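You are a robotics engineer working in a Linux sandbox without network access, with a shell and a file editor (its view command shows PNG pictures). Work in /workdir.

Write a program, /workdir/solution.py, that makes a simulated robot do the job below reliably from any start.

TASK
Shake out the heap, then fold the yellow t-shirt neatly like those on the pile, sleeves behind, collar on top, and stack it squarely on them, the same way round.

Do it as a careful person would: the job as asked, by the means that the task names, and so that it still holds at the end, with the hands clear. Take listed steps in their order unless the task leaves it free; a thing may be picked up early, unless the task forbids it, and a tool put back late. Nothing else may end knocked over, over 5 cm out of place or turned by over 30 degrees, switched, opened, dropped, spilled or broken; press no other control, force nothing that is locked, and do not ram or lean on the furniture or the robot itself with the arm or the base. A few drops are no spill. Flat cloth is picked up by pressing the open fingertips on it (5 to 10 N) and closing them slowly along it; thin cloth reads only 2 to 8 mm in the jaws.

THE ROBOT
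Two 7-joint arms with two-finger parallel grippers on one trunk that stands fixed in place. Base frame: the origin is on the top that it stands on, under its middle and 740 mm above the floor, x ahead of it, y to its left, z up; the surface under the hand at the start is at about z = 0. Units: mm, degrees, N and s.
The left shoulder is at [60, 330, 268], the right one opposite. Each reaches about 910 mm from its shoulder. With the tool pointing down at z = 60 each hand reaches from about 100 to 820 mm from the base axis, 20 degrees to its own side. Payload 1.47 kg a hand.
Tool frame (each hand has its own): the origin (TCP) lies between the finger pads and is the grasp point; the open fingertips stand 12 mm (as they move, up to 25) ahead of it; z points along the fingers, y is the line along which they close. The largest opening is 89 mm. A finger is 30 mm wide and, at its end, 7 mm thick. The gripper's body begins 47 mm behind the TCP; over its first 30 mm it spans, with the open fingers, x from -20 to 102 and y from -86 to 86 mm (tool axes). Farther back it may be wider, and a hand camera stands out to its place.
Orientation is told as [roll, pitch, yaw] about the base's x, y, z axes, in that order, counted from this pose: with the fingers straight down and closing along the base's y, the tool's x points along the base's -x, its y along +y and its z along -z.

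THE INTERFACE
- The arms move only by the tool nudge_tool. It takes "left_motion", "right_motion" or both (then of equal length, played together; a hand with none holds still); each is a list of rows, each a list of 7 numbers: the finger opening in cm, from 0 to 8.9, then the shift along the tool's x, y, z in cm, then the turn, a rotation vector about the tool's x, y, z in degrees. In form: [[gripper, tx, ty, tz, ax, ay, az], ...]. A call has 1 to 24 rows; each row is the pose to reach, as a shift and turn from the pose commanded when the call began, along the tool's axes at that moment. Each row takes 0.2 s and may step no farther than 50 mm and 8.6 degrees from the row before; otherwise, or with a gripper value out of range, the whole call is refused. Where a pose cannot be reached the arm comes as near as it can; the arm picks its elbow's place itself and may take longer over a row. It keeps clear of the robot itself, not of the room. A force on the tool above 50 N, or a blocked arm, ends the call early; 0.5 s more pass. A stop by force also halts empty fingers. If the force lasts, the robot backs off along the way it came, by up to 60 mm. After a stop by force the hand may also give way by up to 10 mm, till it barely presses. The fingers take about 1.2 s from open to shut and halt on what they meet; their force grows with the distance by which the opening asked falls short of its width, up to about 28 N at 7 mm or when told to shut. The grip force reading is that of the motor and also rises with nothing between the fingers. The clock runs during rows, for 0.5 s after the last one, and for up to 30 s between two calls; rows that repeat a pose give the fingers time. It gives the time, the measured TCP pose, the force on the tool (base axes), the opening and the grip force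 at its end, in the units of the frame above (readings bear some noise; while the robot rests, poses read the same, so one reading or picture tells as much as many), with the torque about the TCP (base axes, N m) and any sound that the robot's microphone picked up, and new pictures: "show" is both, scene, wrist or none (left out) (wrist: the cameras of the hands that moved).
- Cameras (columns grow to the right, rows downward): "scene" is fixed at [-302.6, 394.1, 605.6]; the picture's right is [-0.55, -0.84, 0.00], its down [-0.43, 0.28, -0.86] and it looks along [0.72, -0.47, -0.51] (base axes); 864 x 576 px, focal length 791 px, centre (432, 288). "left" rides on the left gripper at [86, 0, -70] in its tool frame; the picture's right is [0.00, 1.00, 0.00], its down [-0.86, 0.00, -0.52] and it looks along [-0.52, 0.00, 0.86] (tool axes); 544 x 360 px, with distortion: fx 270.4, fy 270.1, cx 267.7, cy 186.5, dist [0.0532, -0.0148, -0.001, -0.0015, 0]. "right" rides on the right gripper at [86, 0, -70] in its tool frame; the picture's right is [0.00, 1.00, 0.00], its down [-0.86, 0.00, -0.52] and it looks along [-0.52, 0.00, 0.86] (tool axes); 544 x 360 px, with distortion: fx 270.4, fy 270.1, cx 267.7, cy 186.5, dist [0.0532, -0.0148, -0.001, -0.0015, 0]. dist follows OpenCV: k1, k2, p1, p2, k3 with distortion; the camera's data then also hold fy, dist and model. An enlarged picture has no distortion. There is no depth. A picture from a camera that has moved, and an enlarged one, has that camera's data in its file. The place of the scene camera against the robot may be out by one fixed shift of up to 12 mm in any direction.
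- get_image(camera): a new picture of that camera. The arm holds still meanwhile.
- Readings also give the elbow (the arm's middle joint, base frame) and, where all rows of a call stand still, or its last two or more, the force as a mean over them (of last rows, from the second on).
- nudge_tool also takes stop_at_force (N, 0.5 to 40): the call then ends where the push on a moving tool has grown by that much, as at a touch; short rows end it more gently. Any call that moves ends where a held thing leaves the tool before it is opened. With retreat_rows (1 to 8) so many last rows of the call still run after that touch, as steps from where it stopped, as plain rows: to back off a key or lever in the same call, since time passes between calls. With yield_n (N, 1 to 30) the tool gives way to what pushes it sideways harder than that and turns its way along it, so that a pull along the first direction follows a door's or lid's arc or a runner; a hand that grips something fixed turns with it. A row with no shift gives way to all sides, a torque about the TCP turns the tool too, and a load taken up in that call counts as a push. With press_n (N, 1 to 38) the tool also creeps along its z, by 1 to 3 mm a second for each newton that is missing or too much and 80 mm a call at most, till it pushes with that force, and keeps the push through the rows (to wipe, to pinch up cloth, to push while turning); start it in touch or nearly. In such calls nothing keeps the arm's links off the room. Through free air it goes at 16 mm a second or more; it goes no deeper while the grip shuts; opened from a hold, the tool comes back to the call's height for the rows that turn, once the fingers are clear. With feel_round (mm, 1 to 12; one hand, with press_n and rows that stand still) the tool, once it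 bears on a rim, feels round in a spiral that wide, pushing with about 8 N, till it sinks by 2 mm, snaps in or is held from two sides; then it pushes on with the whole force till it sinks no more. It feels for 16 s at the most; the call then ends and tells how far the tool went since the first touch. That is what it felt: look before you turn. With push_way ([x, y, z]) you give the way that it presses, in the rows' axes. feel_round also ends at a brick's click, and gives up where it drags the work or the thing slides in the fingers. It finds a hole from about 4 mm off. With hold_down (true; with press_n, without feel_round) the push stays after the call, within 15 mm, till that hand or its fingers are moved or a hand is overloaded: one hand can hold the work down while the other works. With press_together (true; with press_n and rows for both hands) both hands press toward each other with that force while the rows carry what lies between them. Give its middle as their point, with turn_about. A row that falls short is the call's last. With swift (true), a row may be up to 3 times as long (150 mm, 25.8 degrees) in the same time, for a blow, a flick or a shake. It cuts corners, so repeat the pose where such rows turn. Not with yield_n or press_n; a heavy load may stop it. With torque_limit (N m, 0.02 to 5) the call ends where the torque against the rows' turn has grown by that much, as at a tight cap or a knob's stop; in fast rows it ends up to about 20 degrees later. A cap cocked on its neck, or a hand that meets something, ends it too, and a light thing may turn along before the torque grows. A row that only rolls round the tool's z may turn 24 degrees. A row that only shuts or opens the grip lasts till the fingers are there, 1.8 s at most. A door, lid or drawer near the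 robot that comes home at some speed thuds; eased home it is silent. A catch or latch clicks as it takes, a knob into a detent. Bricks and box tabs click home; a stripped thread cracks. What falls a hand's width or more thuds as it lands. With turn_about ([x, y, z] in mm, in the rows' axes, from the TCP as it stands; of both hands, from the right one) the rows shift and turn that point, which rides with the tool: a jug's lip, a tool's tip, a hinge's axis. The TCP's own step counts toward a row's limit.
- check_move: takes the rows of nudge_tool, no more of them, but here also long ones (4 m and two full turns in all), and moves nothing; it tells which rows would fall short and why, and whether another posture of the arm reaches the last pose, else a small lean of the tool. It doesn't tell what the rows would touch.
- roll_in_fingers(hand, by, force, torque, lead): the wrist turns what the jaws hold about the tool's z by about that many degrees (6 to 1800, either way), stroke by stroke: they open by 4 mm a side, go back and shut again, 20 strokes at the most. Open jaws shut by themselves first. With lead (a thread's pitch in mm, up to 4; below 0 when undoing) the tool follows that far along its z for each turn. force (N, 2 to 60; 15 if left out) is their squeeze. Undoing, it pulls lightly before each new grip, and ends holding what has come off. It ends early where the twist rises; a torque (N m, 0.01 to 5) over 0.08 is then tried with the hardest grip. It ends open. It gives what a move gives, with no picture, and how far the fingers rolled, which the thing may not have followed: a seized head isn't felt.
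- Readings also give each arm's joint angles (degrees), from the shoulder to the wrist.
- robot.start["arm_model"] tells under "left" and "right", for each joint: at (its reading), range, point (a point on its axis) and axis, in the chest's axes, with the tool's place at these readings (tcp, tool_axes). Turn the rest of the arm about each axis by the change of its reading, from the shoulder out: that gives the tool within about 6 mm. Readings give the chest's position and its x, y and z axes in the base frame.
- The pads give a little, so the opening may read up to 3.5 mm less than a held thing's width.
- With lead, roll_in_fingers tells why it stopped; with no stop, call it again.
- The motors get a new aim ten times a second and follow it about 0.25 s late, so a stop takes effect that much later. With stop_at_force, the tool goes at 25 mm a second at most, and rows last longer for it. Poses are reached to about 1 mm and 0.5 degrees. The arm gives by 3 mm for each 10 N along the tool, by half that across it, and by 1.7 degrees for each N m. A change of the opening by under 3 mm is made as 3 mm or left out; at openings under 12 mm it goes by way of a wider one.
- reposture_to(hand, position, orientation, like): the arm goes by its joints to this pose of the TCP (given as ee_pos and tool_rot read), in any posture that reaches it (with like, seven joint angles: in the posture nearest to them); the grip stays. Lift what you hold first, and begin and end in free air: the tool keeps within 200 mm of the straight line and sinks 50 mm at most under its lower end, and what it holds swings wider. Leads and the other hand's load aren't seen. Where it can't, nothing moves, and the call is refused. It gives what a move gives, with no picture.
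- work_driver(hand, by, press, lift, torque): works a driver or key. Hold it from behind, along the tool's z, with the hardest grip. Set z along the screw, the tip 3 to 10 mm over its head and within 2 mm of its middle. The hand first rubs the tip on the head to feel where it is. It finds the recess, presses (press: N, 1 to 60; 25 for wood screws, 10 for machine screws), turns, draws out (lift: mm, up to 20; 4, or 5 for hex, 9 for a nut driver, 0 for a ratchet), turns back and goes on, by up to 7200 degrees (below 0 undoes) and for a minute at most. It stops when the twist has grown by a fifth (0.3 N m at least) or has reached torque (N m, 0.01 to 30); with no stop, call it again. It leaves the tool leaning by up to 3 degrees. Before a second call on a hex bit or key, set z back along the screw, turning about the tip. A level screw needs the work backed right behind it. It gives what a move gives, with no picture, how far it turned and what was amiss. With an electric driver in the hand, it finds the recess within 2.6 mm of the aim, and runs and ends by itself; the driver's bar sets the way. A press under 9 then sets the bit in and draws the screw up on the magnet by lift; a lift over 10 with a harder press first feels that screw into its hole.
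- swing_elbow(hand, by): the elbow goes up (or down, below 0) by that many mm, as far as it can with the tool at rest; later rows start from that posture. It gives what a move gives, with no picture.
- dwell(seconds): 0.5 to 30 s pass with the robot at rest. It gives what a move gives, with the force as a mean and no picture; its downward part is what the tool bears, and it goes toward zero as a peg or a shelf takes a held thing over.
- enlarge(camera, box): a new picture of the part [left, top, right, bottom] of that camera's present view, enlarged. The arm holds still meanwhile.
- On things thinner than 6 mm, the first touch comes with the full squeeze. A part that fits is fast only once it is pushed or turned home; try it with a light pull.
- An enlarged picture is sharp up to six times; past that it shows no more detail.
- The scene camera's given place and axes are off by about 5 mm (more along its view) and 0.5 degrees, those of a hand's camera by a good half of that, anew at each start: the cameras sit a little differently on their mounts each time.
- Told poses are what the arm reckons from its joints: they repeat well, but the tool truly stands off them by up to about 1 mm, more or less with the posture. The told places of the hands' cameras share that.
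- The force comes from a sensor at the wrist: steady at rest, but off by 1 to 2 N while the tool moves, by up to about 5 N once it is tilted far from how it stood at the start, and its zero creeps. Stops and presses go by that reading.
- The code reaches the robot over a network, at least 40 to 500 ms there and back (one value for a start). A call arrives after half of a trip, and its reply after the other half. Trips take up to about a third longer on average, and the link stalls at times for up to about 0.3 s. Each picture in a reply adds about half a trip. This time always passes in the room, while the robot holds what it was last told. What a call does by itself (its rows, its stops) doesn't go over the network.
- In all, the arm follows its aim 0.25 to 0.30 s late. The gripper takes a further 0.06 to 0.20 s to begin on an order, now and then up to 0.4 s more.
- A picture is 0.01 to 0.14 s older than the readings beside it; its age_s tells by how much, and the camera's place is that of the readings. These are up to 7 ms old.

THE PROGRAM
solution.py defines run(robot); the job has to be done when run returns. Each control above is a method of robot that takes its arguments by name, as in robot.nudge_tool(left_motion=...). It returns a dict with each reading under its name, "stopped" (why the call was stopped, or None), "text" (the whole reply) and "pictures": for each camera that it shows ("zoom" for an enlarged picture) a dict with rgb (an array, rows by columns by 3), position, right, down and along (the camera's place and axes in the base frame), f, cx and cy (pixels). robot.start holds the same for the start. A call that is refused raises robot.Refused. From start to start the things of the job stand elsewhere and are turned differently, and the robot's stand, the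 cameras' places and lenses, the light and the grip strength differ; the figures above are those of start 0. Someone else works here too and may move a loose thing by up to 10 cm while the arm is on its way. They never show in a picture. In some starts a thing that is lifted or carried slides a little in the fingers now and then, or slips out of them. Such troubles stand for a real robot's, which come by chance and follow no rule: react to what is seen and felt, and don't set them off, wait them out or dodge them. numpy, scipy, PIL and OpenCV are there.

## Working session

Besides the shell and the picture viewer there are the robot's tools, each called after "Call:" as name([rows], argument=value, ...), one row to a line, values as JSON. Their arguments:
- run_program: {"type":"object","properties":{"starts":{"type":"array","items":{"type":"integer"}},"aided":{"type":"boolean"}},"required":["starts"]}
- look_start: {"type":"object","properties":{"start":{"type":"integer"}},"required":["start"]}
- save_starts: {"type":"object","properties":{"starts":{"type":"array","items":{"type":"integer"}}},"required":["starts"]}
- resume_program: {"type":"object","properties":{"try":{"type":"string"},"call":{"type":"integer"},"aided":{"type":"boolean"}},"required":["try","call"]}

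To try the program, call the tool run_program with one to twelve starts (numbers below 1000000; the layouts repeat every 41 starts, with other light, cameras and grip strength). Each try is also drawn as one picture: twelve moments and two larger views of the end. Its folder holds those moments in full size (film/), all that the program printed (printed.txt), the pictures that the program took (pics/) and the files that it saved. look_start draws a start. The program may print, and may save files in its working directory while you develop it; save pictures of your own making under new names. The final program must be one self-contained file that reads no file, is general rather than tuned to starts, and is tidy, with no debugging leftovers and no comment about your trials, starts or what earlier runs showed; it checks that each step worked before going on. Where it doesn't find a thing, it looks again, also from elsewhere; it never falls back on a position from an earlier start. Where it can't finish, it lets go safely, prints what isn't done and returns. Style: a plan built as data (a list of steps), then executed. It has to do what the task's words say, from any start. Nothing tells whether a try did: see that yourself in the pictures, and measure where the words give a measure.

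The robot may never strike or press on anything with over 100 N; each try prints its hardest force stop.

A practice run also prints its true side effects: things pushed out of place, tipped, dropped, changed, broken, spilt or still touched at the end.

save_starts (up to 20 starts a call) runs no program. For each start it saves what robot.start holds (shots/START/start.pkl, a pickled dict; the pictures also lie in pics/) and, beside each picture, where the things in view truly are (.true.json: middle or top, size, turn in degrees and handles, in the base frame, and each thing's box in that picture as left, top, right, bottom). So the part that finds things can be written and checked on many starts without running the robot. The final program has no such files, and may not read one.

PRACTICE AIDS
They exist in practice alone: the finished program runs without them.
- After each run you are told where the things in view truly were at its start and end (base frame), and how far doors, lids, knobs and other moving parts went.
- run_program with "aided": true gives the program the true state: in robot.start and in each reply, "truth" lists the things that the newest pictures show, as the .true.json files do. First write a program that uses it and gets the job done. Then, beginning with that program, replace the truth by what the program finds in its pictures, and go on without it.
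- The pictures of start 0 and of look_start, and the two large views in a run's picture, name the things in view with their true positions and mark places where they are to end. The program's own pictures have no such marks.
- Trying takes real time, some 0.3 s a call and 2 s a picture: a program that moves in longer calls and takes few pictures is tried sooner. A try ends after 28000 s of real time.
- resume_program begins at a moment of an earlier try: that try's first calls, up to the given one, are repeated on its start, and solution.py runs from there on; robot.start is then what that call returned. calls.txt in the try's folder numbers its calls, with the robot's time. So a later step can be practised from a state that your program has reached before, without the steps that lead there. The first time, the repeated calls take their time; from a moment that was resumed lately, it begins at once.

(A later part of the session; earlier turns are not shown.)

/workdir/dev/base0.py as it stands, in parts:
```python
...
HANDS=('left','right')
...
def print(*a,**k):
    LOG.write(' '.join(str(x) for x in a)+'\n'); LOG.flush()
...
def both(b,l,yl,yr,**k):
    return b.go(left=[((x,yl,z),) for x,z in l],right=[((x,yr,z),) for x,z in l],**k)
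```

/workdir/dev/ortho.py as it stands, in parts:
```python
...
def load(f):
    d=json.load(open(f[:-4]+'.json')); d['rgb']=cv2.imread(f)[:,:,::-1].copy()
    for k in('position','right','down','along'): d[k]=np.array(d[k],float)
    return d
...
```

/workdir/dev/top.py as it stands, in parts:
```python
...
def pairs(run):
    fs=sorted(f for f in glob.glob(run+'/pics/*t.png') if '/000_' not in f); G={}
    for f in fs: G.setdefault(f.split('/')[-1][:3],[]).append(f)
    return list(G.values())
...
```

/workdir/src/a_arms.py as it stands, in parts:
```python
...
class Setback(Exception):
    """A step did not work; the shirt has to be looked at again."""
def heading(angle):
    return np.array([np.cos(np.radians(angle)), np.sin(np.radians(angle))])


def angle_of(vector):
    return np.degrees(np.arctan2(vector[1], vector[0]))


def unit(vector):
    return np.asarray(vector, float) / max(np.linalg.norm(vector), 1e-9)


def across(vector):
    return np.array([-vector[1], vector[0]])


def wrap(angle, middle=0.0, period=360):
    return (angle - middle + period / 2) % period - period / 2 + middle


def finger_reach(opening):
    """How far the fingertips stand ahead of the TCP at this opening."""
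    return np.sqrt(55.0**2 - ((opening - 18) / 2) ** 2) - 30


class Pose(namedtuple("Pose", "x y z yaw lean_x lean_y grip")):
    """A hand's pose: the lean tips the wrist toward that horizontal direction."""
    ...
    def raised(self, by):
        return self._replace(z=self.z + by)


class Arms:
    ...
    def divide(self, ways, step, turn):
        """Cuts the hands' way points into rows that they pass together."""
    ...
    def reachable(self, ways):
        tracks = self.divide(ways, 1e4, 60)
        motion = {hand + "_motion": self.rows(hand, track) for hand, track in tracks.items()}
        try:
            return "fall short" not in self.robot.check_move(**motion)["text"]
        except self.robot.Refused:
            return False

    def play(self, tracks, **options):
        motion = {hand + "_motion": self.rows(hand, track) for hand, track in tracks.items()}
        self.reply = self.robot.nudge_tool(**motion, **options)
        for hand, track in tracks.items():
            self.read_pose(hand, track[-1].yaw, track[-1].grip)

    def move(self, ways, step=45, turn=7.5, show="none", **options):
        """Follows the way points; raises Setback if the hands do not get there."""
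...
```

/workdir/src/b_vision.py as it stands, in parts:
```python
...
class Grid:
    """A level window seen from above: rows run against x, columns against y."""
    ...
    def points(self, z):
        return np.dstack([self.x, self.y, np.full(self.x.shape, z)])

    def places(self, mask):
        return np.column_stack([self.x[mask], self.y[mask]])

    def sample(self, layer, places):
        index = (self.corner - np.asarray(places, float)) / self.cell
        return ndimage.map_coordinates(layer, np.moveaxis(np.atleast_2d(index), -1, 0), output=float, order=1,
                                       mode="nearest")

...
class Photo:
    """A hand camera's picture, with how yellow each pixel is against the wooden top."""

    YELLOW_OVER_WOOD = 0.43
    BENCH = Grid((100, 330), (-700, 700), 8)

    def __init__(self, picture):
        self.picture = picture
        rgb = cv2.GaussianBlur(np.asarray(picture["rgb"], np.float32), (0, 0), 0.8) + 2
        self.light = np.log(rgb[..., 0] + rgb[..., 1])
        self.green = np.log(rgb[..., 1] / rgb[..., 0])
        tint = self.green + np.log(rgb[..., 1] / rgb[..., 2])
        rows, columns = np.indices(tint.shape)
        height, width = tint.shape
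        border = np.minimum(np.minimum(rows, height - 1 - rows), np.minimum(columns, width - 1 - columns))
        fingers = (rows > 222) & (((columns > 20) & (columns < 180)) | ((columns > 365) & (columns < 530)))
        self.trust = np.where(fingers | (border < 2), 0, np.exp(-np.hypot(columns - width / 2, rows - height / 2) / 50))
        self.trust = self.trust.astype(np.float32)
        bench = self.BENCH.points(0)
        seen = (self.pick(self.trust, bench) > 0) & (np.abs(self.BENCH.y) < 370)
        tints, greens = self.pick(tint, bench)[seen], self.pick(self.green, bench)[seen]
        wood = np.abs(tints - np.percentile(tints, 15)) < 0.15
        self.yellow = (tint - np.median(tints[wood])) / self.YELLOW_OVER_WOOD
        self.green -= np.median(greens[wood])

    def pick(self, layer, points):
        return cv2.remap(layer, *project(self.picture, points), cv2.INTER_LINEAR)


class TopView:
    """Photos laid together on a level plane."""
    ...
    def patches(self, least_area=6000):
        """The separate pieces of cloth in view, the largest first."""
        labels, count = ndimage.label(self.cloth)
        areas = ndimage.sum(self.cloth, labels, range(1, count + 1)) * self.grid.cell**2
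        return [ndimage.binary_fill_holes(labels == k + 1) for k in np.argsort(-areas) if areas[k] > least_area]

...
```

View /workdir/pics/a.jpg

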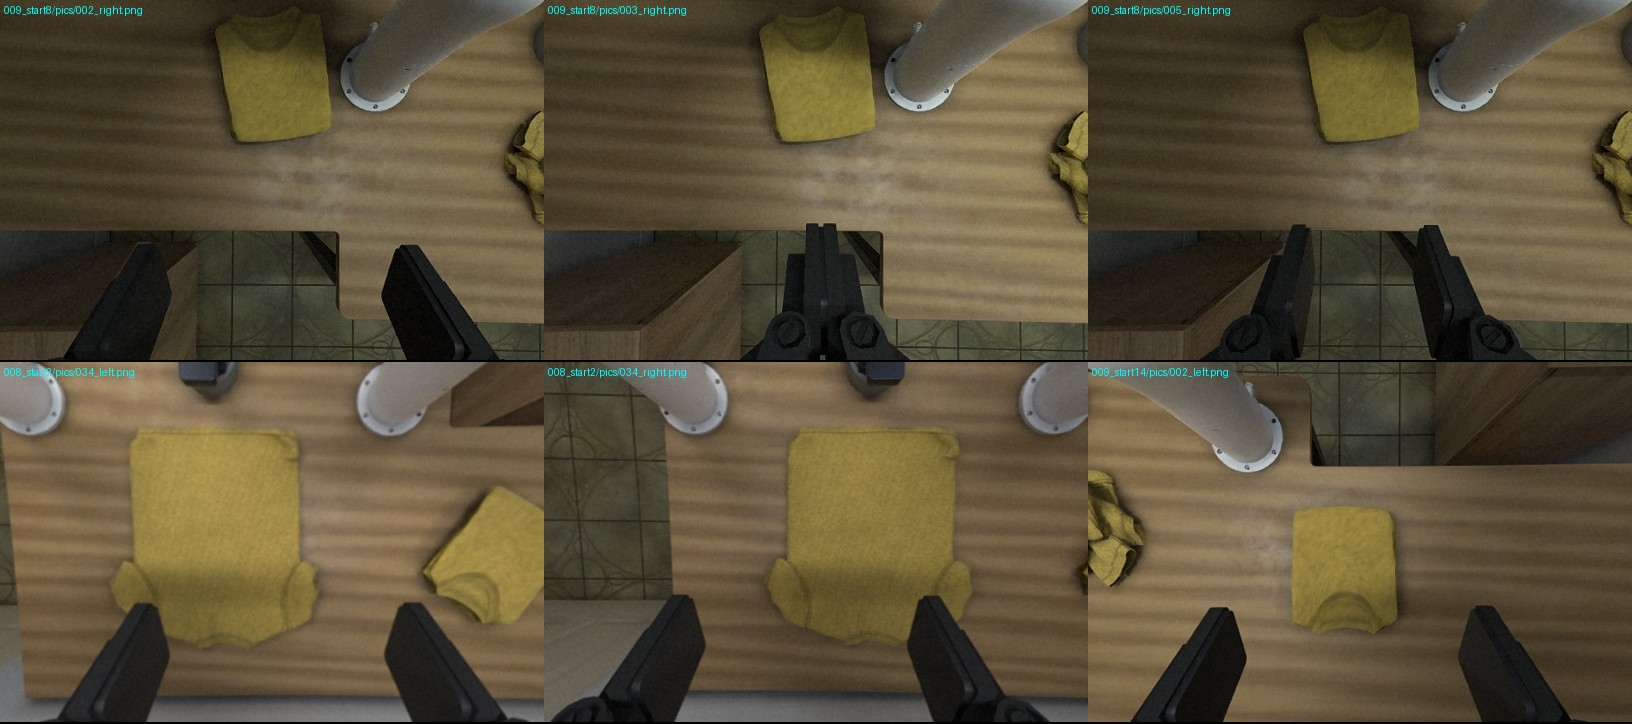

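```bash
cd /workdir; python3 - <<'E'
import re
s=open('src/b_vision.py').read()
a=s.index("        rows, columns = np.indices(tint.shape)"); b=s.index("    def pick(self, layer, points):")
s=s[:a]+'''        rows, columns = np.indices(tint.shape)
        height, width = tint.shape
        inside = (np.minimum(rows, height - 1 - rows) > 1) & (np.minimum(columns, width - 1 - columns) > 1)
        self.trust = (inside * np.exp(-np.hypot(columns - width / 2, rows - height / 2) / 50)).astype(np.float32)
        bench = self.BENCH.points(0)
        clear = self.pick(self.trust * (rows < self.FINGER_ROW), bench) > 0
        tints, greens, lights = (self.pick(layer, bench)[clear] for layer in (tint, self.green, self.light))
        wood = np.abs(tints - np.percentile(tints, 15)) < 0.15
        self.yellow = (tint - np.median(tints[wood])) / self.YELLOW_OVER_WOOD
        self.green -= np.median(greens[wood])
        dark = (self.light < np.median(lights[wood]) - 0.8) & (self.yellow < 0.5)
        fingers = ndimage.binary_opening((rows > self.FINGER_ROW) & (dark | (self.yellow < -0.4)), iterations=2)
        self.trust[ndimage.distance_transform_edt(~fingers) < 9] = 0

'''+s[b:]
s=s.replace("    BENCH = Grid((100, 330), (-700, 700), 8)\n","    FINGER_ROW = 205\n    BENCH = Grid((110, 330), (-380, 380), 8)\n")
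open('src/b_vision.py','w').write(s)
E
cat > src/c_shapes.py <<'E'


class Frame:
    """Places on a garment: u from its collar toward its hem, v to the left of that."""

    def __init__(self, collar, angle):
        self.collar, self.angle = np.asarray(collar, float), angle
        self.along = heading(angle)
        self.side = across(self.along)

    def place(self, u, v=0.0):
        return self.collar + np.multiply.outer(u, self.along) + np.multiply.outer(v, self.side)

    def local(self, places):
        offset = np.asarray(places) - self.collar
        return offset @ self.along, offset @ self.side


class Patch:
    """One piece of cloth in a top view."""

    def __init__(self, view, mask):
        self.view, self.grid, self.mask = view, view.grid, mask
        self.places = self.grid.places(mask)
        self.rim = self.grid.places(mask & ~ndimage.binary_erosion(mask))
        self.middle = self.places.mean(0)
        self.area = len(self.places) * self.grid.cell**2
        inner, outer = ndimage.distance_transform_edt(mask), ndimage.distance_transform_edt(~mask)
        self.depth_map = np.where(mask, inner - 0.5, 0.5 - outer) * self.grid.cell

    def depth(self, places):
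        """How far inside the cloth these places are; below zero outside."""
        return self.grid.sample(self.depth_map, places)

    def tip(self, direction):
        """The part of the rim that lies farthest in that direction."""
        reach = self.rim @ unit(direction)
        return self.rim[reach > reach.max() - 3].mean(0)

    def far_ends(self):
        """The two tips that lie farthest apart."""
        ways = [heading(angle) for angle in range(0, 180, 2)]
        way = max(ways, key=lambda way: np.ptp(self.rim @ way))
        return self.tip(way), self.tip(-way)

    def inward(self, tip, by):
        """A place on the cloth that far in from a tip, and the way from there out to the tip."""
        near = self.places[np.linalg.norm(self.places - tip, axis=1) < 2 * by]
        way = unit(tip - near.mean(0))
        return tip - by * way, way

    def edge(self, start, way):
        """Where a line from a place on the cloth last leaves it."""
        line = start + np.outer(np.arange(0, 320.0), way)
        on_cloth = np.flatnonzero(self.depth(line) > 0)
        return line[on_cloth[-1]] if len(on_cloth) else line[0]


SHIRT_LENGTH, SHIRT_HALF_WIDTH, COLLAR_HALF_WIDTH = 425, 161, 58
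SHOULDER_POINT, ARMPIT = (36, 143), 185


def body_edges():
    """Points along the neck, shoulders, sides and hem of the open shirt, as (u, v)."""
    lines = [((11, 0), (8, 35), 2), ((0, COLLAR_HALF_WIDTH), SHOULDER_POINT, 7),
             ((ARMPIT + 25, SHIRT_HALF_WIDTH), (SHIRT_LENGTH - 30, SHIRT_HALF_WIDTH), 10),
             ((SHIRT_LENGTH, SHIRT_HALF_WIDTH - 35), (SHIRT_LENGTH, 10), 6)]
    half = np.vstack([np.linspace(*line) for line in lines])
    return np.vstack([half, half * [1, -1]])


def fit_outline(patch, edges, middle, angles):
    """The frame in which these (u, v) edge points best follow the patch's rim, and their misses."""
    def misses(values):
        return patch.depth(Frame(values[:2], values[2]).place(*edges.T))

    fits = [optimize.least_squares(misses, [*(patch.middle - middle * heading(angle)), angle], loss="soft_l1",
                                   f_scale=4, diff_step=1e-3, x_scale=[1, 1, 0.3], max_nfev=30) for angle in angles]
    best = min(fits, key=lambda fit: fit.cost)
    return Frame(best.x[:2], best.x[2]), best.fun
E
cat > src/d_hands.py <<'E'


PINCH_FORCE = 7
POLE_RADIUS = 60


def wrist_and_elbow(hand, pose):
    """Roughly how far out the wrist is from the shoulder's axis, and the elbow's x."""
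    tool = pose.axes[:, 2]
    flange = pose.place - 269 * tool - [*SHOULDER[hand], 268]
    out = np.array([*unit(flange[:2]), 0])
    wrist = flange - 76 * unit(np.cross(tool, np.cross(out, tool)))
    radius, span = wrist @ out, np.linalg.norm(wrist)
    bend = np.arccos(np.clip((298**2 + span**2 - 351**2) / (2 * 298 * span), -1, 1))
    return radius, SHOULDER[hand][0] + out[0] * 298 * np.cos(np.arctan2(wrist[2], radius) + bend)


def eased(hand, pose, way=(1.0, 0.0)):
    """The pose, leant along that line just enough for the arm to stay clear of its base and of what is behind."""
    way = np.asarray(way) * (1 if (pose.xy - SHOULDER[hand]) @ way >= 0 else -1)
    for lean in range(0, 44, 2):
        leant = pose.but(lean=pose.lean + lean * way)
        radius, elbow_x = wrist_and_elbow(hand, leant)
        if radius > 135 and elbow_x > -35:
            break
    return leant


def wrist_turn(hand, pose):
    """The last joint's turn from its stop, 0 to 360."""
    out = (pose.place - 269 * pose.axes[:, 2])[:2] - SHOULDER[hand]
    return (pose.yaw - angle_of(out)) * SIDE[hand]


def camera_room(ways):
    """The least room that the hands' cameras have, to each other, the other hand, the pole and the table."""
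    room = [70.0]
    for poses in zip(*ways.values()):
        cameras = [pose.place + pose.axes @ [86, 0, -70] for pose in poses]
        bodies = [pose.place + pose.axes @ [0, 0, -70] for pose in poses]
        room += [np.linalg.norm(camera[:2]) - POLE_RADIUS for camera in cameras]
        room += [2 * (camera[2] - 45) for camera in cameras]
        if len(poses) == 2:
            room += [np.linalg.norm(cameras[0] - cameras[1]) - 50]
            room += [np.linalg.norm(camera - body) - 90 for camera, body in zip(cameras, bodies[::-1])]
    return min(room)


class Hands(Arms):
    """Cloth handling with one hand or both."""

    def travel(self, ways, **options):
        """Moves empty hands through free air."""
        self.move({hand: way + way[-1:] for hand, way in ways.items()}, step=60, turn=14, swift=True, **options)

    def choose(self, plans):
        """The first of these plans that the arms can follow, with the jaws turned the better way round."""
        for plan in plans:
            turned = [{}]
            for hand, way in plan.items():
                options = [[pose.but(yaw=pose.yaw + 180 * k) for pose in way] for k in range(-4, 5)]
                options = [way for way in options if all(12 < wrist_turn(hand, pose) < 348 for pose in way)]
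                turned = [{**ways, hand: way} for ways in turned for way in options]
            turned.sort(key=lambda ways: sum(abs(way[0].yaw - self.pose[hand].yaw) for hand, way in ways.items()) / 20
                        - camera_room(ways))
            for ways in turned:
                if self.reachable({hand: [self.hover(hand, way[0])] + way for hand, way in ways.items()}):
                    return ways
        raise Setback("out of reach")

    @staticmethod
    def touching(xy, surface, yaw, lean=(0, 0), opening=0):
        """The pose in which the fingertips meet a level surface at this place."""
        pose = Pose.at(xy, 0, yaw, lean, opening)
        axes = pose.axes
        tips = axes[:, 2] * finger_reach(opening)
        drop = abs(axes[2, 0]) * 15 + abs(axes[2, 1]) * (opening / 2 + 7)
        return pose.but(xy=pose.xy - tips[:2], z=surface - tips[2] + drop)

    def pinch_pose(self, hand, xy, closing, opening=40, surface=3):
        """Fingertips on the cloth at this place, closing along that line."""
        yaw = angle_of(closing) - 90
        lean = eased(hand, self.touching(xy, surface, yaw, opening=opening), across(unit(closing))).lean
        return self.touching(xy, surface, yaw, lean, opening)

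    @staticmethod
    def hover(hand, pose):
        return eased(hand, pose.raised(85))

    def pinch(self, poses, force=PINCH_FORCE):
        """Presses the open fingertips on the cloth and closes them along it."""
        self.travel({hand: [self.hover(hand, pose)] for hand, pose in poses.items()})
        self.move({hand: [pose.raised(25), pose.raised(4)] for hand, pose in poses.items()}, step=35)
        self.play({hand: [self.pose[hand]] * 2 + [self.pose[hand].but(grip=0)] for hand in poses}, press_n=force)
        self.check_hold(poses)

    def check_hold(self, hands):
        for hand in hands:
            if self.width(hand) < 0.4:
                raise Setback(f"the {hand} hand holds nothing")

    def release(self, hands, opening=45):
        self.move({hand: [self.pose[hand].but(grip=opening)] for hand in hands})
        self.move({hand: [self.pose[hand].raised(20), self.hover(hand, self.pose[hand])] for hand in hands})

    def photos(self, poses):
        self.travel({hand: [pose] for hand, pose in poses.items()}, show="wrist")
        return [Photo(self.reply["pictures"][hand]) for hand in poses]
E
cat > dev/dbg.py <<'E'


import os, time, json
START = int(os.getcwd().split('start')[-1].split('_')[0]) if 'start' in os.getcwd() else 0
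LOG = open('log.txt', 'a'); T0 = time.time()
def log(*a):
    LOG.write(' '.join(str(np.round(x, 1).tolist()) if isinstance(x, (np.ndarray, float, np.floating)) else str(x) for x in a) + '\n'); LOG.flush()
class Spy:
    def __init__(s, r): s.r = r; s.start = r.start; s.Refused = r.Refused; s.n = 0; s.truth = {t['name']: t for t in r.start.get('truth') or []}
    def __getattr__(s, name):
        def call(**k):
            s.n += 1
            try: d = getattr(s.r, name)(**k)
            except s.r.Refused as e:
                log(f'#{s.n} {name} REFUSED', e); raise
            for t in d.get('truth') or []: s.truth[t['name']] = t
            if name == 'check_move': log(f'#{s.n} check', d['text'][:260].replace('\n', ';'))
            elif 'left_ee_pos' in d:
                hs = [h for h in HANDS if h + '_motion' in k or k.get('hand') == h]
                log(f"#{s.n} [{time.time()-T0:.0f}s t={d['time']}] {name[:5]}", {a: b for a, b in k.items() if 'motion' not in a and b != 'none'} or '', 'STOP ' + d['stopped'] if d['stopped'] else '',
                    *[f"| {h[0]} {np.round(d[h+'_ee_pos']).astype(int).tolist()} {np.round(d[h+'_tool_rot']).astype(int).tolist()} F{d[h+'_force']} w{d[h+'_width']} e{d[h+'_elbow'][0]:.0f}" for h in hs])
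                if 'short' in d['text']: log('    SHORT', d['text'].split('time:')[0][:300])
                if 'sound' in d['text'] or 'heard' in d['text']: log('    SOUND', [l for l in d['text'].split('\n') if 'sound' in l or 'heard' in l])
            return d
        return call
    def shirt(s):
        t = s.truth.get('yellow t-shirt')
        if t: log('    truth', t['own_corners'], 'neck', t['neck'], 'open', t['lies_open'], 'top', t['top_z'])
        return t
    def face_down(s):
        c = np.array(s.truth['yellow t-shirt']['own_corners'])[:, :2]
        return (c[:, 0] * np.roll(c[:, 1], -1) - c[:, 1] * np.roll(c[:, 0], -1)).sum() < 0
E
python3 - <<'E'
import json,glob
for s in range(31):
    for f in sorted(glob.glob(f'/workdir/shots/{s}/pics/*.true.json')):
        d=json.load(open(f)); d=d if isinstance(d,list) else d.get('things',d)
        t=[x for x in d if x['name']=='yellow t-shirt']
        if t:
            print(s,[[round(v) for v in c[:2]] for c in t[0]['own_corners'][2:]],end=' ; '); break
    if s%3==2: print()
print()
for f in glob.glob('/workdir/shots/*/pics/*.true.json'):
    d=json.load(open(f)); d=d if isinstance(d,list) else d.get('things',d)
    if len(d)>2: print(f,d); break
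E
```

```text
0 [[129, -7], [304, 97]] ; 1 [[307, 97], [132, -7]] ; 2 [[307, 98], [132, -7]] ; 
3 [[129, -7], [304, 97]] ; 4 [[321, 57], [146, -47]] ; 5 [[307, 97], [132, -7]] ; 
6 [[129, -7], [304, 97]] ; 7 [[307, 98], [132, -7]] ; 8 [[143, -47], [318, 57]] ; 
9 [[143, -47], [318, 57]] ; 10 [[143, -47], [318, 57]] ; 11 [[143, -97], [318, 7]] ; 
12 [[129, -7], [304, 97]] ; 13 [[129, -7], [304, 97]] ; 14 [[307, 98], [132, -7]] ; 
15 [[307, 97], [132, -7]] ; 16 [[143, -47], [318, 57]] ; 17 [[143, -97], [318, 7]] ; 
18 [[321, 57], [146, -47]] ; 19 [[129, -7], [304, 97]] ; 20 [[129, -7], [304, 97]] ; 
21 [[307, 98], [132, -7]] ; 22 [[129, -7], [304, 97]] ; 23 [[143, -97], [318, 7]] ; 
24 [[307, 98], [132, -7]] ; 25 [[129, -7], [304, 97]] ; 26 [[321, 57], [146, -47]] ; 
27 [[143, -47], [318, 57]] ; 28 [[321, 57], [146, -47]] ; 29 [[321, 57], [146, -47]] ; 
30 [[143, -97], [318, 7]] ; 
/workdir/shots/3/pics/000_scene.true.json [{'name': 'yellow t-shirt', 'centre': [227.0, 42.0, 32.0], 'corners': [[110.0, -6.0, 8.0], [183.0, -56.0, 2.0], [327.0, 113.0, 4.0], [278.0, 143.0, 4.0]], 'top_z': 111.0, 'own_corners': [[223.0, 121.0, 1.0], [232.0, 49.0, 1.0], [129.0, -7.0, 1.0], [304.0, 97.0, 1.0]], 'lies_open': 0.2, 'neck': [205.0, -42.0, 5.0], 'box': [433, 368, 610, 551]}, {'name': 'folded yellow t-shirt', 'centre': [350.0, 562.0, 31.0], 'size': [189.0, 229.0, 21.0], 'yaw': -105.0, 'tilt': 0, 'foot_top_z': [21.0, 42.0], 'box': [352, 151, 502, 224]}, {'name': 'folded yellow t-shirt', 'centre': [359.0, 562.0, 10.0], 'size': [189.0, 229.0, 21.0], 'yaw': -107.0, 'tilt': 0, 'foot_top_z': [-2.0, 22.0], 'box': [360, 172, 503, 232]}]
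```

```bash
cd /workdir; python3 - <<'E'
s=open('src/d_hands.py').read()
s=s.replace('''    def pinch(self, poses, force=PINCH_FORCE):
        """Presses the open fingertips on the cloth and closes them along it."""''','''    def pinch(self, poses, force=PINCH_FORCE, slide=(0, 0)):
        """Presses the open fingertips on the cloth and closes them along it, the hands sliding meanwhile."""''')
s=s.replace('''        self.play({hand: [self.pose[hand]] * 2 + [self.pose[hand].but(grip=0)] for hand in poses}, press_n=force)
''','''        shares = (0.3, 0.65, 1, 1) if np.any(slide) else (0,)
        self.play({hand: [self.pose[hand]] * 2 + [self.pose[hand].but(xy=self.pose[hand].xy + share * np.asarray(slide), grip=0)
                                                  for share in shares] for hand in poses}, press_n=force)
''')
open('src/d_hands.py','w').write(s)
E
cat > dev/e1.py <<'E'

BENCH = Grid((20, 620), (-390, 390), 1.5)
def look(H):
    ph = H.photos({h: Pose.at((330, 110 * SIDE[h]), 440, 0, (26, 0), OPEN) for h in HANDS})
    v = TopView(ph, BENCH); H.robot.shirt(); log('LOOK')
    return Patch(v, v.patches()[0])
def pair(H, x, z, half, like=None, y=0):
    like = like or H.pose
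    return {h: eased(h, Pose.at((x, y + SIDE[h] * half), z, like[h].yaw)) for h in HANDS}
def seq(*steps): return {h: [s[h] for s in steps] for h in steps[0]}
def hang(H, spots, closings, z, opening=40, slide=(0, 0), half=None):
    plans = []
    plan = {}
    line = angle_of(spots['left'] - spots['right']); mid = (spots['left'] + spots['right']) / 2
    half = half or np.linalg.norm(spots['left'] - spots['right']) / 2
    for h in HANDS:
        p = H.pinch_pose(h, spots[h], closings[h], opening)
        yaw = p.yaw + 90 - line
        up = eased(h, p.but(xy=p.xy + slide, z=110, grip=0))
        plan[h] = [p, up, eased(h, Pose.at((310, SIDE[h] * half), z, yaw))]
    ways = H.choose([plan])
    H.pinch({h: w[0] for h, w in ways.items()}, slide=slide)
    H.move({h: w[1:] for h, w in ways.items()}); H.check_hold(HANDS)
    return half
def stretch(H, z):
    H.play(H.divide(seq(pair(H, 310, z, 270)), 10, 7), stop_at_force=2)
    return (H.pose['left'].y - H.pose['right'].y) / 2 - 5
def shake(H, z, half):
    pts = [(340, z - 50), (280, z + 30), (340, z - 50), (280, z + 30), (310, z), (310, z)]
    like = dict(H.pose)
    H.move({h: [like[h].but(x=x, y=SIDE[h] * half, z=zz) for x, zz in pts] for h in HANDS}, step=140, swift=True)
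def lay(H, x0, z0, x1, half, sweep=0, opening=45):
    n = 4
    steps = [pair(H, x0, z0 + 15, half)] + [pair(H, x0 + (x1 - x0) * k / n * 0.96, z0 + (42 - z0) * k / n, half) for k in range(n + 1)] + [pair(H, x1, 33, half)]
    H.move(seq(*steps), step=35); H.check_hold(HANDS)
    let_go(H, HANDS, np.array([np.sign(x1 - x0), 0]) * sweep, opening)
def let_go(H, hands, sweep, opening=45):
    if np.any(sweep):
        H.move({h: [H.pose[h].but(grip=opening)] for h in hands})
        H.move({h: [H.pose[h].but(xy=H.pose[h].xy + sweep), H.pose[h].but(xy=H.pose[h].xy + 1.2 * sweep).raised(25), H.hover(h, H.pose[h].but(xy=H.pose[h].xy + sweep))] for h in hands}, step=18)
    else: H.release(hands, opening)
def by_tips(H, P, outward):
    a, b = sorted(P.far_ends(), key=lambda p: -p[1])
    g = {h: P.inward(t, 24) for h, t in zip(HANDS, (a, b))}
    hang(H, {h: g[h][0] for h in g}, {h: across(a - b) for h in g}, 410, 44, half=max(150, np.linalg.norm(a - b) / 2 - 35))
    half = stretch(H, 410); shake(H, 410, half)
    if outward: lay(H, 110, 375, 480, half)
    else: lay(H, 530, 375, 180, half)
def by_hem(H, P, hem_near, outward, opening=40, inset=15, along=True, sweep=0):
    d = np.array([-1.0 if hem_near else 1.0, 0])
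    c = {h: P.tip(d + [0, SIDE[h] * 0.8]) for h in HANDS}
    e = unit(c['left'] - c['right']); n = across(e); n = n * -np.sign(n @ d)
    spots = {}
    for h in HANDS:
        q = c[h] - e * SIDE[h] * (22 if along else 28) + n * 60
        spots[h] = P.edge(q, -n) + n * inset
    log('hem', c['left'], c['right'], spots['left'], spots['right'])
    half = hang(H, spots, {h: n if along else e for h in HANDS}, 465, opening, slide=n * opening / 2 if along else (0, 0))
    half += 2 if along else -12
    shake(H, 465, half)
    if outward: lay(H, 100, 440, 485, half, sweep)
    else: lay(H, 525, 440, 130, half, sweep)
def fold(H, spots, point, n, opening, inset, along, lean0, lean1, sweep, z0, z1, rise=0.8):
    plans = []
    slide = n * opening / 2 if along else np.zeros(2)
    order = sorted(spots, key=lambda p: -p[1])
    if abs(n[1]) > abs(n[0]):
        far = sorted(spots, key=lambda p: -p[0]); order = far if n[1] < 0 else far[::-1]
    for pts in (order, order[::-1]):
        plan = {}
        for h, p in zip(HANDS, pts):
            p = p + n * inset
            first = H.pinch_pose(h, p, n if along else across(n), opening, z0)
            if lean0: first = H.touching(p, z0, first.yaw, -n * lean0, opening)
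            q = p + slide; r = (point - q) @ n
            way = [first]
            for t in np.linspace(0, 1, 7)[1:]:
                th = np.pi * t
                lean = -n * lean0 * (1 - t) + n * lean1 * t
                xy = q + n * r * (1 - np.cos(th)); z = z0 + (z1 - z0) * t + rise * r * np.sin(th) + 6 * np.sin(th)
                lean = eased(h, H.touching(xy, z, first.yaw, lean)).lean
                way.append(H.touching(xy, z, first.yaw, lean))
            plan[h] = way
        plans.append(plan)
    ways = H.choose(plans)
    H.pinch({h: w[0] for h, w in ways.items()}, slide=slide)
    H.move({h: w[1:] for h, w in ways.items()}, step=25); H.check_hold(HANDS)
    let_go(H, HANDS, n * sweep, 36)
def stack(H, P, F, fold_u, face_up, mode):
    pile = max((t for t in H.robot.piles), key=lambda t: t['centre'][2])
    c = np.array(pile['centre'][:2]); back = -heading(pile['yaw'] + 90)
    h = 'left' if c[1] > 0 else 'right'
    H.travel({OTHER[h]: [Pose.at((330, 230 * SIDE[OTHER[h]]), 380, 0, (26, 0), OPEN)]})
    out = F  # direction from packet middle to the fold edge
    e = P.edge(P.middle, out)
    log('fold edge', e, 'pile', c, back)
    yaw = angle_of(out) - 90
    if mode == 0: opening, inset, lean = 64, 22, 0
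    if mode == 1: opening, inset, lean = 50, 8, 45
    if mode == 2: opening, inset, lean = 50, 35, 0
    if mode == 3: opening, inset, lean = 60, 15, 25
    first = H.touching(e - out * inset, 0 if mode != 2 else 15, yaw, out * lean, opening)
    if lean:
        low = first.place + first.axes[:, 2] * finger_reach(opening)
        first = first.but(xy=first.xy)
    turn = wrap(angle_of(back) - angle_of(out)) if face_up else wrap(angle_of(back) - angle_of(out) + 180)
    yaw1 = yaw + turn
    end = c + back * (114 - 12)
    lean1 = back * (lean if h == 'right' else min(lean, 25))
    az0, az1 = angle_of(e - SHOULDER[h]), angle_of(c - back * 125 - SHOULDER[h])
    r1 = np.linalg.norm(c - back * 125 - SHOULDER[h])
    rise = [eased(h, H.touching(e - out * a, z, yaw, out * lean * k)) for a, z, k in ((15, 50, 0.8), (70, 150, 0.4), (150, 260, 0))]
    mid = []
    for t in (0.25, 0.5, 0.75):
        xy = SHOULDER[h] + heading(az0 + (az1 - az0) * t) * 300
        mid.append(eased(h, H.touching(xy, 300, yaw + turn * t), heading(az0 + (az1 - az0) * t)))
    down = []
    for t in np.linspace(0, 1, 5):
        xy = (c - back * 130) * (1 - t) + end * t
        p = H.touching(xy, 285 * (1 - t) + 48 * t, yaw1, lean1 * t)
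        down.append(eased(h, p, unit(xy - SHOULDER[h])))
    plans = []
    for extra in (0, -360 * np.sign(turn)):
        plans.append({h: [first] + rise + [p.but(yaw=p.yaw + extra * t) for p, t in zip(mid, (.25, .5, .75))] + [p.but(yaw=p.yaw + extra) for p in down]})
    way = H.choose(plans)[h]
    if lean:
        pre = way[0].but(xy=way[0].xy + out * 35)
        H.travel({h: [pre.raised(80)]}); H.move({h: [pre.raised(25), pre.raised(6)]})
        H.play(H.divide({h: [pre.raised(-8)]}, 4, 5), stop_at_force=3)
        z = H.pose[h].z + 2.5
        H.move({h: [H.pose[h].but(z=z), way[0].but(z=z)]}, step=10)
        H.move({h: [H.pose[h].but(grip=0)]})
    else:
        H.travel({h: [way[0].raised(100)]}); H.move({h: [way[0].raised(30 if mode == 0 else 12)]})
        H.play({h: [H.pose[h]] * 6 + [H.pose[h].but(grip=0)]}, press_n=7)
    H.move({h: way[1:4]}, step=25, show='both')
    H.move({h: way[4:8]}, step=30, show='both')
    H.move({h: way[8:]}, step=22)
    H.move({h: [H.pose[h].but(grip=50)]})
    p = H.pose[h]
    H.move({h: [p.but(xy=p.xy + back * (25 if lean else 0)).raised(20), eased(h, p.raised(120))]}, step=20)
    H.photos({h: Pose.at((max(c[0] + 20, 230), c[1]), 380, 20 * SIDE[h] + (0 if h == 'left' else -20), (28, 0), OPEN)}); H.robot.shirt()
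    H.robot.get_image(camera='scene')
def run(robot):
    R = Spy(robot); H = Hands(R)
    V = [1, 2, 5, 7, 4, 18, 0, 3, 8, 6, 9, 11].index(START)
    G = [dict(opening=40, inset=12, along=True, lean0=0, lean1=0, sweep=35), dict(opening=30, inset=9, along=True, lean0=0, lean1=0, sweep=0),
         dict(opening=36, inset=12, along=True, lean0=0, lean1=40, sweep=0), dict(opening=40, inset=7, along=False, lean0=0, lean1=40, sweep=0)][V % 4]
    try:
        R.piles = []
        side = 'left' if START in (0, 1, 2, 3, 5, 6, 7) else 'right'
        H.photos({side: Pose.at((320, 500 * SIDE[side]), 400, 25 if side == 'left' else -10, (28, 0), OPEN)})
        R.piles = [t for t in H.reply['truth'] if t['name'].startswith('folded')]
        by_tips(H, look(H), True)
        P = look(H)
        if R.face_down(): by_hem(H, P, True, False)
        elif V < 9: by_hem(H, P, True, True, *[(40, 12, True, 35), (30, 9, True, 0), (40, 6, False, 0)][V - 6])
        else:
            by_tips(H, P, False); by_hem(H, look(H), False, True)
        P = look(H)
        F, miss = fit_outline(P, body_edges(), 205, [0, 180]); log('frame', F.collar, F.angle, 'miss', np.abs(miss).mean(), np.abs(miss).max())
        R.enlarge(camera='left', box=[130, 40, 400, 320])
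        us = [65, 90, 120][V % 3]
        for s in (1, -1):
            spots = [P.edge(F.place(u, 0), s * F.side) for u in (us, SHIRT_LENGTH - 28)]
            log('SIDE', s, *spots)
            fold(H, spots, F.place(0, s * 90), -s * F.side, z0=3, z1=14, **G)
            P = look(H)
        collar_over = V % 2 == 0 or V in (3, 7)
        top, bottom = P.tip(-F.along) @ F.along, P.tip(F.along) @ F.along
        line = F.collar + F.along * (top - F.collar @ F.along + 222)
        n = F.along if collar_over else -F.along
        spots = [P.edge(F.place(200, v), -n) for v in (72, -72)]
        log('HALF', collar_over, *spots)
        g = dict(G); g['lean1'] = 0 if (n[0] < 0 or START in (0, 1, 2, 3, 5, 6, 7)) else g['lean1']
        fold(H, spots, line, n, z0=8, z1=22, **g)
        P = look(H)
        stack(H, P, -n, 222, collar_over, (V // 2 + V) % 4)
    except Setback as e:
        log('SETBACK', e); print('setback', e)
        R.get_image(camera='scene')
E
cat src/[a-d]_*.py dev/dbg.py dev/e1.py > solution.py; python3 -c "import ast;ast.parse(open('solution.py').read())"
cat > dev/fake.py <<'E'
# kinematic stand-in for the robot: catches Python errors and row-limit violations before a real try
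import sys,os,pickle,glob,json
sys.path.insert(0,'/workdir/dev')
from top import load,pairs
import numpy as np
from scipy.spatial.transform import Rotation as Rot
R0=np.diag([-1.,1,-1])
class Fake:
    class Refused(Exception): pass
    def __init__(s,start,looks):
        s.start=pickle.load(open(f'/workdir/shots/{start}/start.pkl','rb')); s.d=dict(s.start); s.looks=looks; s.k=0
        s.d['truth']=s.start['truth']=json.load(open('/workdir/shots/3/pics/000_scene.true.json')); s.d['time']=0
        if not isinstance(s.d['truth'],list): s.d['truth']=s.start['truth']=s.d['truth']['things']
    def check_move(s,**k):
        for h in('left','right'): assert len(k.get(h+'_motion',[]))<=24
        return {'text':'every row is in reach'}
    def nudge_tool(s,show='none',**k):
        d=s.d=dict(s.d); d['stopped']=None; d['text']=''; lim=3 if k.get('swift') else 1
        hs=[h for h in('left','right') if h+'_motion' in k]
        assert len({len(k[h+'_motion']) for h in hs})==1
        for h in hs:
            r=np.array(k[h+'_motion']); assert 1<=len(r)<=24,len(r); assert r[:,0].min()>=0 and r[:,0].max()<=8.9
            assert np.linalg.norm(np.diff(np.vstack([[0,0,0],r[:,1:4]]),axis=0),axis=1).max()<=5*lim
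            q=Rot.from_rotvec(np.vstack([[0,0,0],r[:,4:]]),degrees=True); assert np.degrees((q[:-1].inv()*q[1:]).magnitude()).max()<=8.6*lim
            e=r[len(r)//2] if 'stop_at_force' in k else r[-1]
            if 'stop_at_force' in k: d['stopped']='force'
            R=Rot.from_euler('xyz',d[h+'_tool_rot'],degrees=True).as_matrix()@R0
            d[h+'_ee_pos']=(np.array(d[h+'_ee_pos'])+R@e[1:4]*10).tolist()
            d[h+'_tool_rot']=Rot.from_matrix(R@Rot.from_rotvec(e[4:],degrees=True).as_matrix()@R0).as_euler('xyz',degrees=True).tolist(); d[h+'_width']=max(4,e[0]*10)
        d['time']=round(d['time']+.2*len(r)+.7,1)
        if show!='none':
            P=s.looks[min(s.k,len(s.looks)-1)]; s.k+=len(hs)==2
            d['pictures']={('left' if 'left' in f else 'right'):load(f) for f in P}
        return d
    def enlarge(s,**k): return dict(s.d,pictures={'zoom':s.d['pictures']['left']})
    def get_image(s,**k): return s.d
    def dwell(s,**k): return s.d
if __name__=='__main__':
    st=int(sys.argv[1]); looks=pairs('/workdir/'+sys.argv[2])
    os.makedirs(f'/tmp/f_start{st}',exist_ok=True); os.chdir(f'/tmp/f_start{st}'); open('log.txt','w')
    G={'__name__':'sol'}; exec(compile(open('/workdir/solution.py').read(),'/workdir/solution.py','exec'),G); G['run'](Fake(st,looks))
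E
python3 dev/fake.py 2 runs/008_start2; cut -c1-230 /tmp/f_start2/log.txt | tail -70
```

```text
#1 [0s t=1.7] nudge {'show': 'wrist', 'swift': True}  | l [320, 500, 400] [13, 25, 28] F[0.0, 0.0, 0.0] w89.0 e11
#2 [0s t=4.0] nudge {'show': 'wrist', 'swift': True}  | l [330, 110, 440] [0, 26, 0] F[0.0, 0.0, 0.0] w89.0 e11 | r [330, -110, 440] [0, 26, 0] F[0.0, 0.0, 0.0] w89.0 e85
    truth [[223.0, 121.0, 1.0], [232.0, 49.0, 1.0], [129.0, -7.0, 1.0], [304.0, 97.0, 1.0]] neck [205.0, -42.0, 5.0] open 0.2 top 111.0
LOOK
#3 check every row is in reach
#4 [0s t=8.1] nudge {'swift': True}  | l [293, 102, 111] [0, 0, -148] F[0.0, 0.0, 0.0] w44.0 e11 | r [132, -9, 111] [0, 0, -148] F[0.0, 0.0, 0.0] w44.0 e85
#5 [0s t=9.4] nudge   | l [293, 102, 30] [0, 0, -148] F[0.0, 0.0, 0.0] w44.0 e11 | r [132, -9, 30] [0, 0, -148] F[0.0, 0.0, 0.0] w44.0 e85
#6 [0s t=10.7] nudge {'press_n': 7}  | l [293, 102, 30] [0, 0, -148] F[0.0, 0.0, 0.0] w4 e11 | r [132, -9, 30] [0, 0, -148] F[0.0, 0.0, 0.0] w4 e85
#7 [0s t=13.6] nudge   | l [310, 150, 410] [0, 0, -93] F[0.0, 0.0, 0.0] w4 e11 | r [310, -150, 410] [0, 0, -93] F[0.0, 0.0, 0.0] w4 e85
#8 [0s t=16.7] nudge {'stop_at_force': 2} STOP force | l [310, 220, 410] [-6, 0, -93] F[0.0, 0.0, 0.0] w4 e11 | r [310, -220, 410] [-6, 0, -93] F[0.0, 0.0, 0.0] w4 e85
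#9 [0s t=18.6] nudge {'swift': True}  | l [310, 215, 410] [-6, 0, -93] F[0.0, 0.0, 0.0] w4 e11 | r [310, -215, 410] [-6, 0, -93] F[0.0, 0.0, 0.0] w4 e85
#10 [0s t=24.1] nudge   | l [480, 215, 33] [0, 0, -93] F[0.0, 0.0, 0.0] w4 e11 | r [480, -215, 33] [0, 0, -93] F[0.0, 0.0, 0.0] w4 e85
#11 [0s t=25.0] nudge   | l [480, 215, 33] [0, 0, -93] F[0.0, 0.0, 0.0] w45.0 e11 | r [480, -215, 33] [0, 0, -93] F[0.0, 0.0, 0.0] w45.0 e85
#12 [0s t=26.3] nudge   | l [480, 215, 118] [0, 0, -93] F[0.0, 0.0, 0.0] w45.0 e11 | r [480, -215, 118] [0, 0, -93] F[0.0, 0.0, 0.0] w45.0 e85
#13 [0s t=31.2] nudge {'show': 'wrist', 'swift': True}  | l [330, 110, 440] [0, 26, 0] F[0.0, 0.0, 0.0] w89.0 e11 | r [330, -110, 440] [0, 26, 0] F[0.0, 0.0, 0.0] w89.0 e85
    truth [[223.0, 121.0, 1.0], [232.0, 49.0, 1.0], [129.0, -7.0, 1.0], [304.0, 97.0, 1.0]] neck [205.0, -42.0, 5.0] open 0.2 top 111.0
LOOKTraceback (most recent call last):
  File "/workdir/dev/fake.py", line 41, in <module>
    G={'__name__':'sol'}; exec(compile(open('/workdir/solution.py').read(),'/workdir/solution.py','exec'),G); G['run'](Fake(st,looks))
                                                                                                              ~~~~~~~~^^^^^^^^^^^^^^^^
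  File "/workdir/solution.py", line 635, in run
    elif V < 9: by_hem(H, P, True, True, *[(40, 12, True, 35), (30, 9, True, 0), (40, 6, False, 0)][V - 6])
                                          ~~~~~~~~~~~~~~~~~~~~~~~~~~~~~~~~~~~~~~~~~~~~~~~~~~~~~~~~~^^^^^^^
IndexError: list index out of range
```

```bash
cd /workdir; for s in 0 3 8 6 9 11; do python3 dev/fake.py $s runs/008_start2; tail -1 /tmp/f_start$s/log.txt | cut -c1-100; done; sed 's/F\[0.0, 0.0, 0.0\]//g' /tmp/f_start0/log.txt | cut -c1-170 | tail -n +17 | grep -v truth
```

```text
#64 [1s t=142.2] get_i {'camera': 'scene'} 
#63 [1s t=141.5] get_i {'camera': 'scene'} 
#62 [1s t=135.4] get_i {'camera': 'scene'} 
#76 [1s t=153.1] get_i {'camera': 'scene'} 
#76 [1s t=158.7] get_i {'camera': 'scene'} 
#75 [1s t=156.4] get_i {'camera': 'scene'} 
LOOK
hem [213.9, 105.4] [214.7, -203.5] [226.9, 83.4] [222.6, -181.5]
#14 check every row is in reach
#15 [0s t=36.5] nudge {'swift': True}  | l [227, 83, 112] [0, 0, 90]  w40.0 e70 | r [223, -181, 112] [16, 0, 90]  w40.0 e82
#16 [0s t=38.0] nudge   | l [227, 83, 31] [0, 0, 90]  w40.0 e70 | r [223, -181, 31] [0, 0, 90]  w40.0 e82
#17 [0s t=39.9] nudge {'press_n': 7}  | l [247, 83, 31] [0, 0, 90]  w4 e70 | r [243, -181, 31] [0, 0, 90]  w4 e82
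#18 [0s t=42.8] nudge   | l [310, 132, 465] [0, 0, 91]  w4 e70 | r [310, -132, 465] [0, 0, 91]  w4 e82
#19 [0s t=44.7] nudge {'swift': True}  | l [310, 134, 465] [0, 0, 91]  w4 e70 | r [310, -134, 465] [0, 0, 91]  w4 e82
#20 [0s t=48.0] nudge   | l [215, 134, 316] [14, 0, 91]  w4 e70 | r [215, -134, 316] [14, 0, 91]  w4 e82
#21 [0s t=51.1] nudge   | l [485, 134, 33] [0, 0, 91]  w4 e70 | r [485, -134, 33] [0, 0, 91]  w4 e82
#22 [0s t=52.0] nudge   | l [485, 134, 33] [0, 0, 91]  w45.0 e70 | r [485, -134, 33] [0, 0, 91]  w45.0 e82
#23 [0s t=54.3] nudge   | l [520, 134, 118] [0, 0, 91]  w45.0 e70 | r [520, -134, 118] [0, 0, 91]  w45.0 e82
#24 [0s t=59.2] nudge {'show': 'wrist', 'swift': True}  | l [330, 110, 440] [0, 26, 0]  w89.0 e70 | r [330, -110, 440] [0, 26, 0]  w89.0 e82
LOOK
frame [530.7, 5.4] 180.0 miss 2.8 7.7
#25 [1s t=59.2] enlar {'camera': 'left', 'box': [130, 40, 400, 320]} 
SIDE 1 [465.5, -168.6] [133.5, -150.3]
#26 check every row is in reach
#27 [1s t=62.7] nudge {'swift': True}  | l [134, -138, 112] [0, 0, 180]  w36.0 e70 | r [466, -157, 112] [0, 0, 0]  w36.0 e82
#28 [1s t=64.0] nudge   | l [134, -138, 31] [0, 0, 180]  w36.0 e70 | r [466, -157, 31] [0, 0, 0]  w36.0 e82
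#29 [1s t=65.9] nudge {'press_n': 7}  | l [134, -120, 31] [0, 0, 180]  w4 e70 | r [466, -139, 31] [0, 0, 0]  w4 e82
#30 [1s t=69.0] nudge   | l [134, -33, 37] [40, 0, 180]  w4 e70 | r [466, -15, 37] [-40, 0, 0]  w4 e82
#31 [1s t=69.9] nudge   | l [134, -33, 37] [40, 0, 180]  w36.0 e70 | r [466, -15, 37] [-40, 0, 0]  w36.0 e82
#32 [1s t=71.2] nudge   | l [134, -33, 122] [40, 0, 180]  w36.0 e70 | r [466, -15, 122] [-40, 0, 0]  w36.0 e82
#33 [1s t=74.9] nudge {'show': 'wrist', 'swift': True}  | l [330, 110, 440] [0, 26, 0]  w89.0 e70 | r [330, -110, 440] [0, 26, 0]  w89.0 e82
LOOK
SIDE -1 [465.8, 193.4] [133.8, 160.7]
#34 check every row is in reach
#35 [1s t=78.4] nudge {'swift': True}  | l [466, 181, 112] [0, 0, 0]  w36.0 e70 | r [134, 149, 112] [0, 0, 180]  w36.0 e82
#36 [1s t=79.7] nudge   | l [466, 181, 31] [0, 0, 0]  w36.0 e70 | r [134, 149, 31] [0, 0, 180]  w36.0 e82
#37 [1s t=81.6] nudge {'press_n': 7}  | l [466, 163, 31] [0, 0, 0]  w4 e70 | r [134, 131, 31] [0, 0, 180]  w4 e82
#38 [1s t=84.7] nudge   | l [466, 12, 37] [40, 0, 0]  w4 e70 | r [134, 45, 37] [-40, 0, 180]  w4 e82
#39 [1s t=85.6] nudge   | l [466, 12, 37] [40, 0, 0]  w36.0 e70 | r [134, 45, 37] [-40, 0, 180]  w36.0 e82
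#40 [1s t=86.9] nudge   | l [466, 12, 122] [40, 0, 0]  w36.0 e70 | r [134, 45, 122] [-40, 0, 180]  w36.0 e82
#41 [1s t=90.6] nudge {'show': 'wrist', 'swift': True}  | l [330, 110, 440] [0, 26, 0]  w89.0 e70 | r [330, -110, 440] [0, 26, 0]  w89.0 e82
LOOK
HALF True [516.6, -66.6] [529.7, 77.4]
#42 check every row is in reach
#43 [1s t=95.5] nudge {'swift': True}  | l [518, 77, 117] [0, 0, -90]  w36.0 e70 | r [505, -67, 117] [0, 0, 90]  w36.0 e82
#44 [1s t=96.8] nudge   | l [518, 77, 36] [0, 0, -90]  w36.0 e70 | r [505, -67, 36] [0, 0, 90]  w36.0 e82
#45 [1s t=98.7] nudge {'press_n': 7}  | l [500, 77, 36] [0, 0, -90]  w4 e70 | r [487, -67, 36] [0, 0, 90]  w4 e82
#46 [1s t=104.2] nudge   | l [121, 78, 46] [0, 0, -90]  w4 e70 | r [134, -66, 46] [0, 0, 90]  w4 e82
#47 [1s t=105.1] nudge   | l [121, 78, 46] [0, 0, -90]  w36.0 e70 | r [134, -66, 46] [0, 0, 90]  w36.0 e82
#48 [1s t=106.4] nudge   | l [121, 78, 131] [0, 0, -90]  w36.0 e70 | r [134, -66, 131] [0, 0, 90]  w36.0 e82
#49 [1s t=111.3] nudge {'show': 'wrist', 'swift': True}  | l [330, 110, 440] [0, 26, 0]  w89.0 e70 | r [330, -110, 440] [0, 26, 0]  w89.0 e82
LOOK
#50 [1s t=112.8] nudge {'swift': True}  | r [330, -230, 380] [0, 26, 0]  w89.0 e82
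fold edge [521.2, 6.0] pile [350.0, 562.0] [-1.0, 0.3]
#51 check every row is in reach
#52 [1s t=115.1] nudge {'swift': True}  | l [564, 6, 119] [45, 0, 90]  w50.0 e70
#53 [1s t=116.4] nudge   | l [564, 6, 45] [45, 0, 90]  w50.0 e70
#54 [1s t=117.9] nudge {'stop_at_force': 3} STOP force | l [564, 6, 34] [45, 0, 90]  w50.0 e70
#55 [1s t=119.6] nudge   | l [529, 6, 37] [45, 0, 90]  w50.0 e70
#56 [1s t=120.5] nudge   | l [529, 6, 37] [45, 0, 90]  w4 e70
#57 [1s t=123.8] nudge {'show': 'both'}  | l [371, 6, 284] [0, 0, 90]  w4 e70
#58 [1s t=127.3] nudge   | l [359, 306, 324] [0, -6, 172]  w4 e70
#59 [1s t=130.6] nudge {'show': 'both'}  | l [476, 528, 309] [0, 0, -105]  w4 e70
#60 [1s t=134.5] nudge   | l [242, 591, 73] [25, 0, -105]  w4 e70
#61 [1s t=135.4] nudge   | l [242, 591, 73] [25, 0, -105]  w50.0 e70
#62 [1s t=137.7] nudge   | l [242, 591, 193] [25, 0, -105]  w50.0 e70
#63 [1s t=142.2] nudge {'show': 'wrist', 'swift': True}  | l [370, 562, 380] [10, 26, 22]  w89.0 e70
#64 [1s t=142.2] get_i {'camera': 'scene'} 
```

```bash
cd /workdir; python3 - <<'E'
s=open('dev/e1.py').read()
s=s.replace("opening, inset, lean = 50, 8, 45","opening, inset, lean = 50, 32, 45").replace("opening, inset, lean = 60, 15, 25","opening, inset, lean = 60, 32, 27")
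s=s.replace("    for pts in (order, order[::-1]):\n","    for pts, splay in [(o, sp) for o in (order, order[::-1]) for sp in (0, 12)]:\n")
s=s.replace("            p = p + n * inset\n","            away = across(n) * np.sign((2 * p - pts[0] - pts[1]) @ across(n)) * splay\n            p = p + n * inset\n")
s=s.replace("            q = p + slide; r","            if splay: first = H.touching(p, z0, first.yaw, first.lean + away * (1 if along else 0.5), opening)\n            q = p + slide; r")
s=s.replace("lean = -n * lean0 * (1 - t) + n * lean1 * t\n","lean = -n * lean0 * (1 - t) + n * lean1 * t + away\n")
open('dev/e1.py','w').write(s)
E
cat src/[a-d]_*.py dev/dbg.py dev/e1.py > solution.py; python3 dev/fake.py 0 runs/008_start2;  tail -1 /tmp/f_start0/log.txt
```

```text
#64 [1s t=142.2] get_i {'camera': 'scene'} 
```

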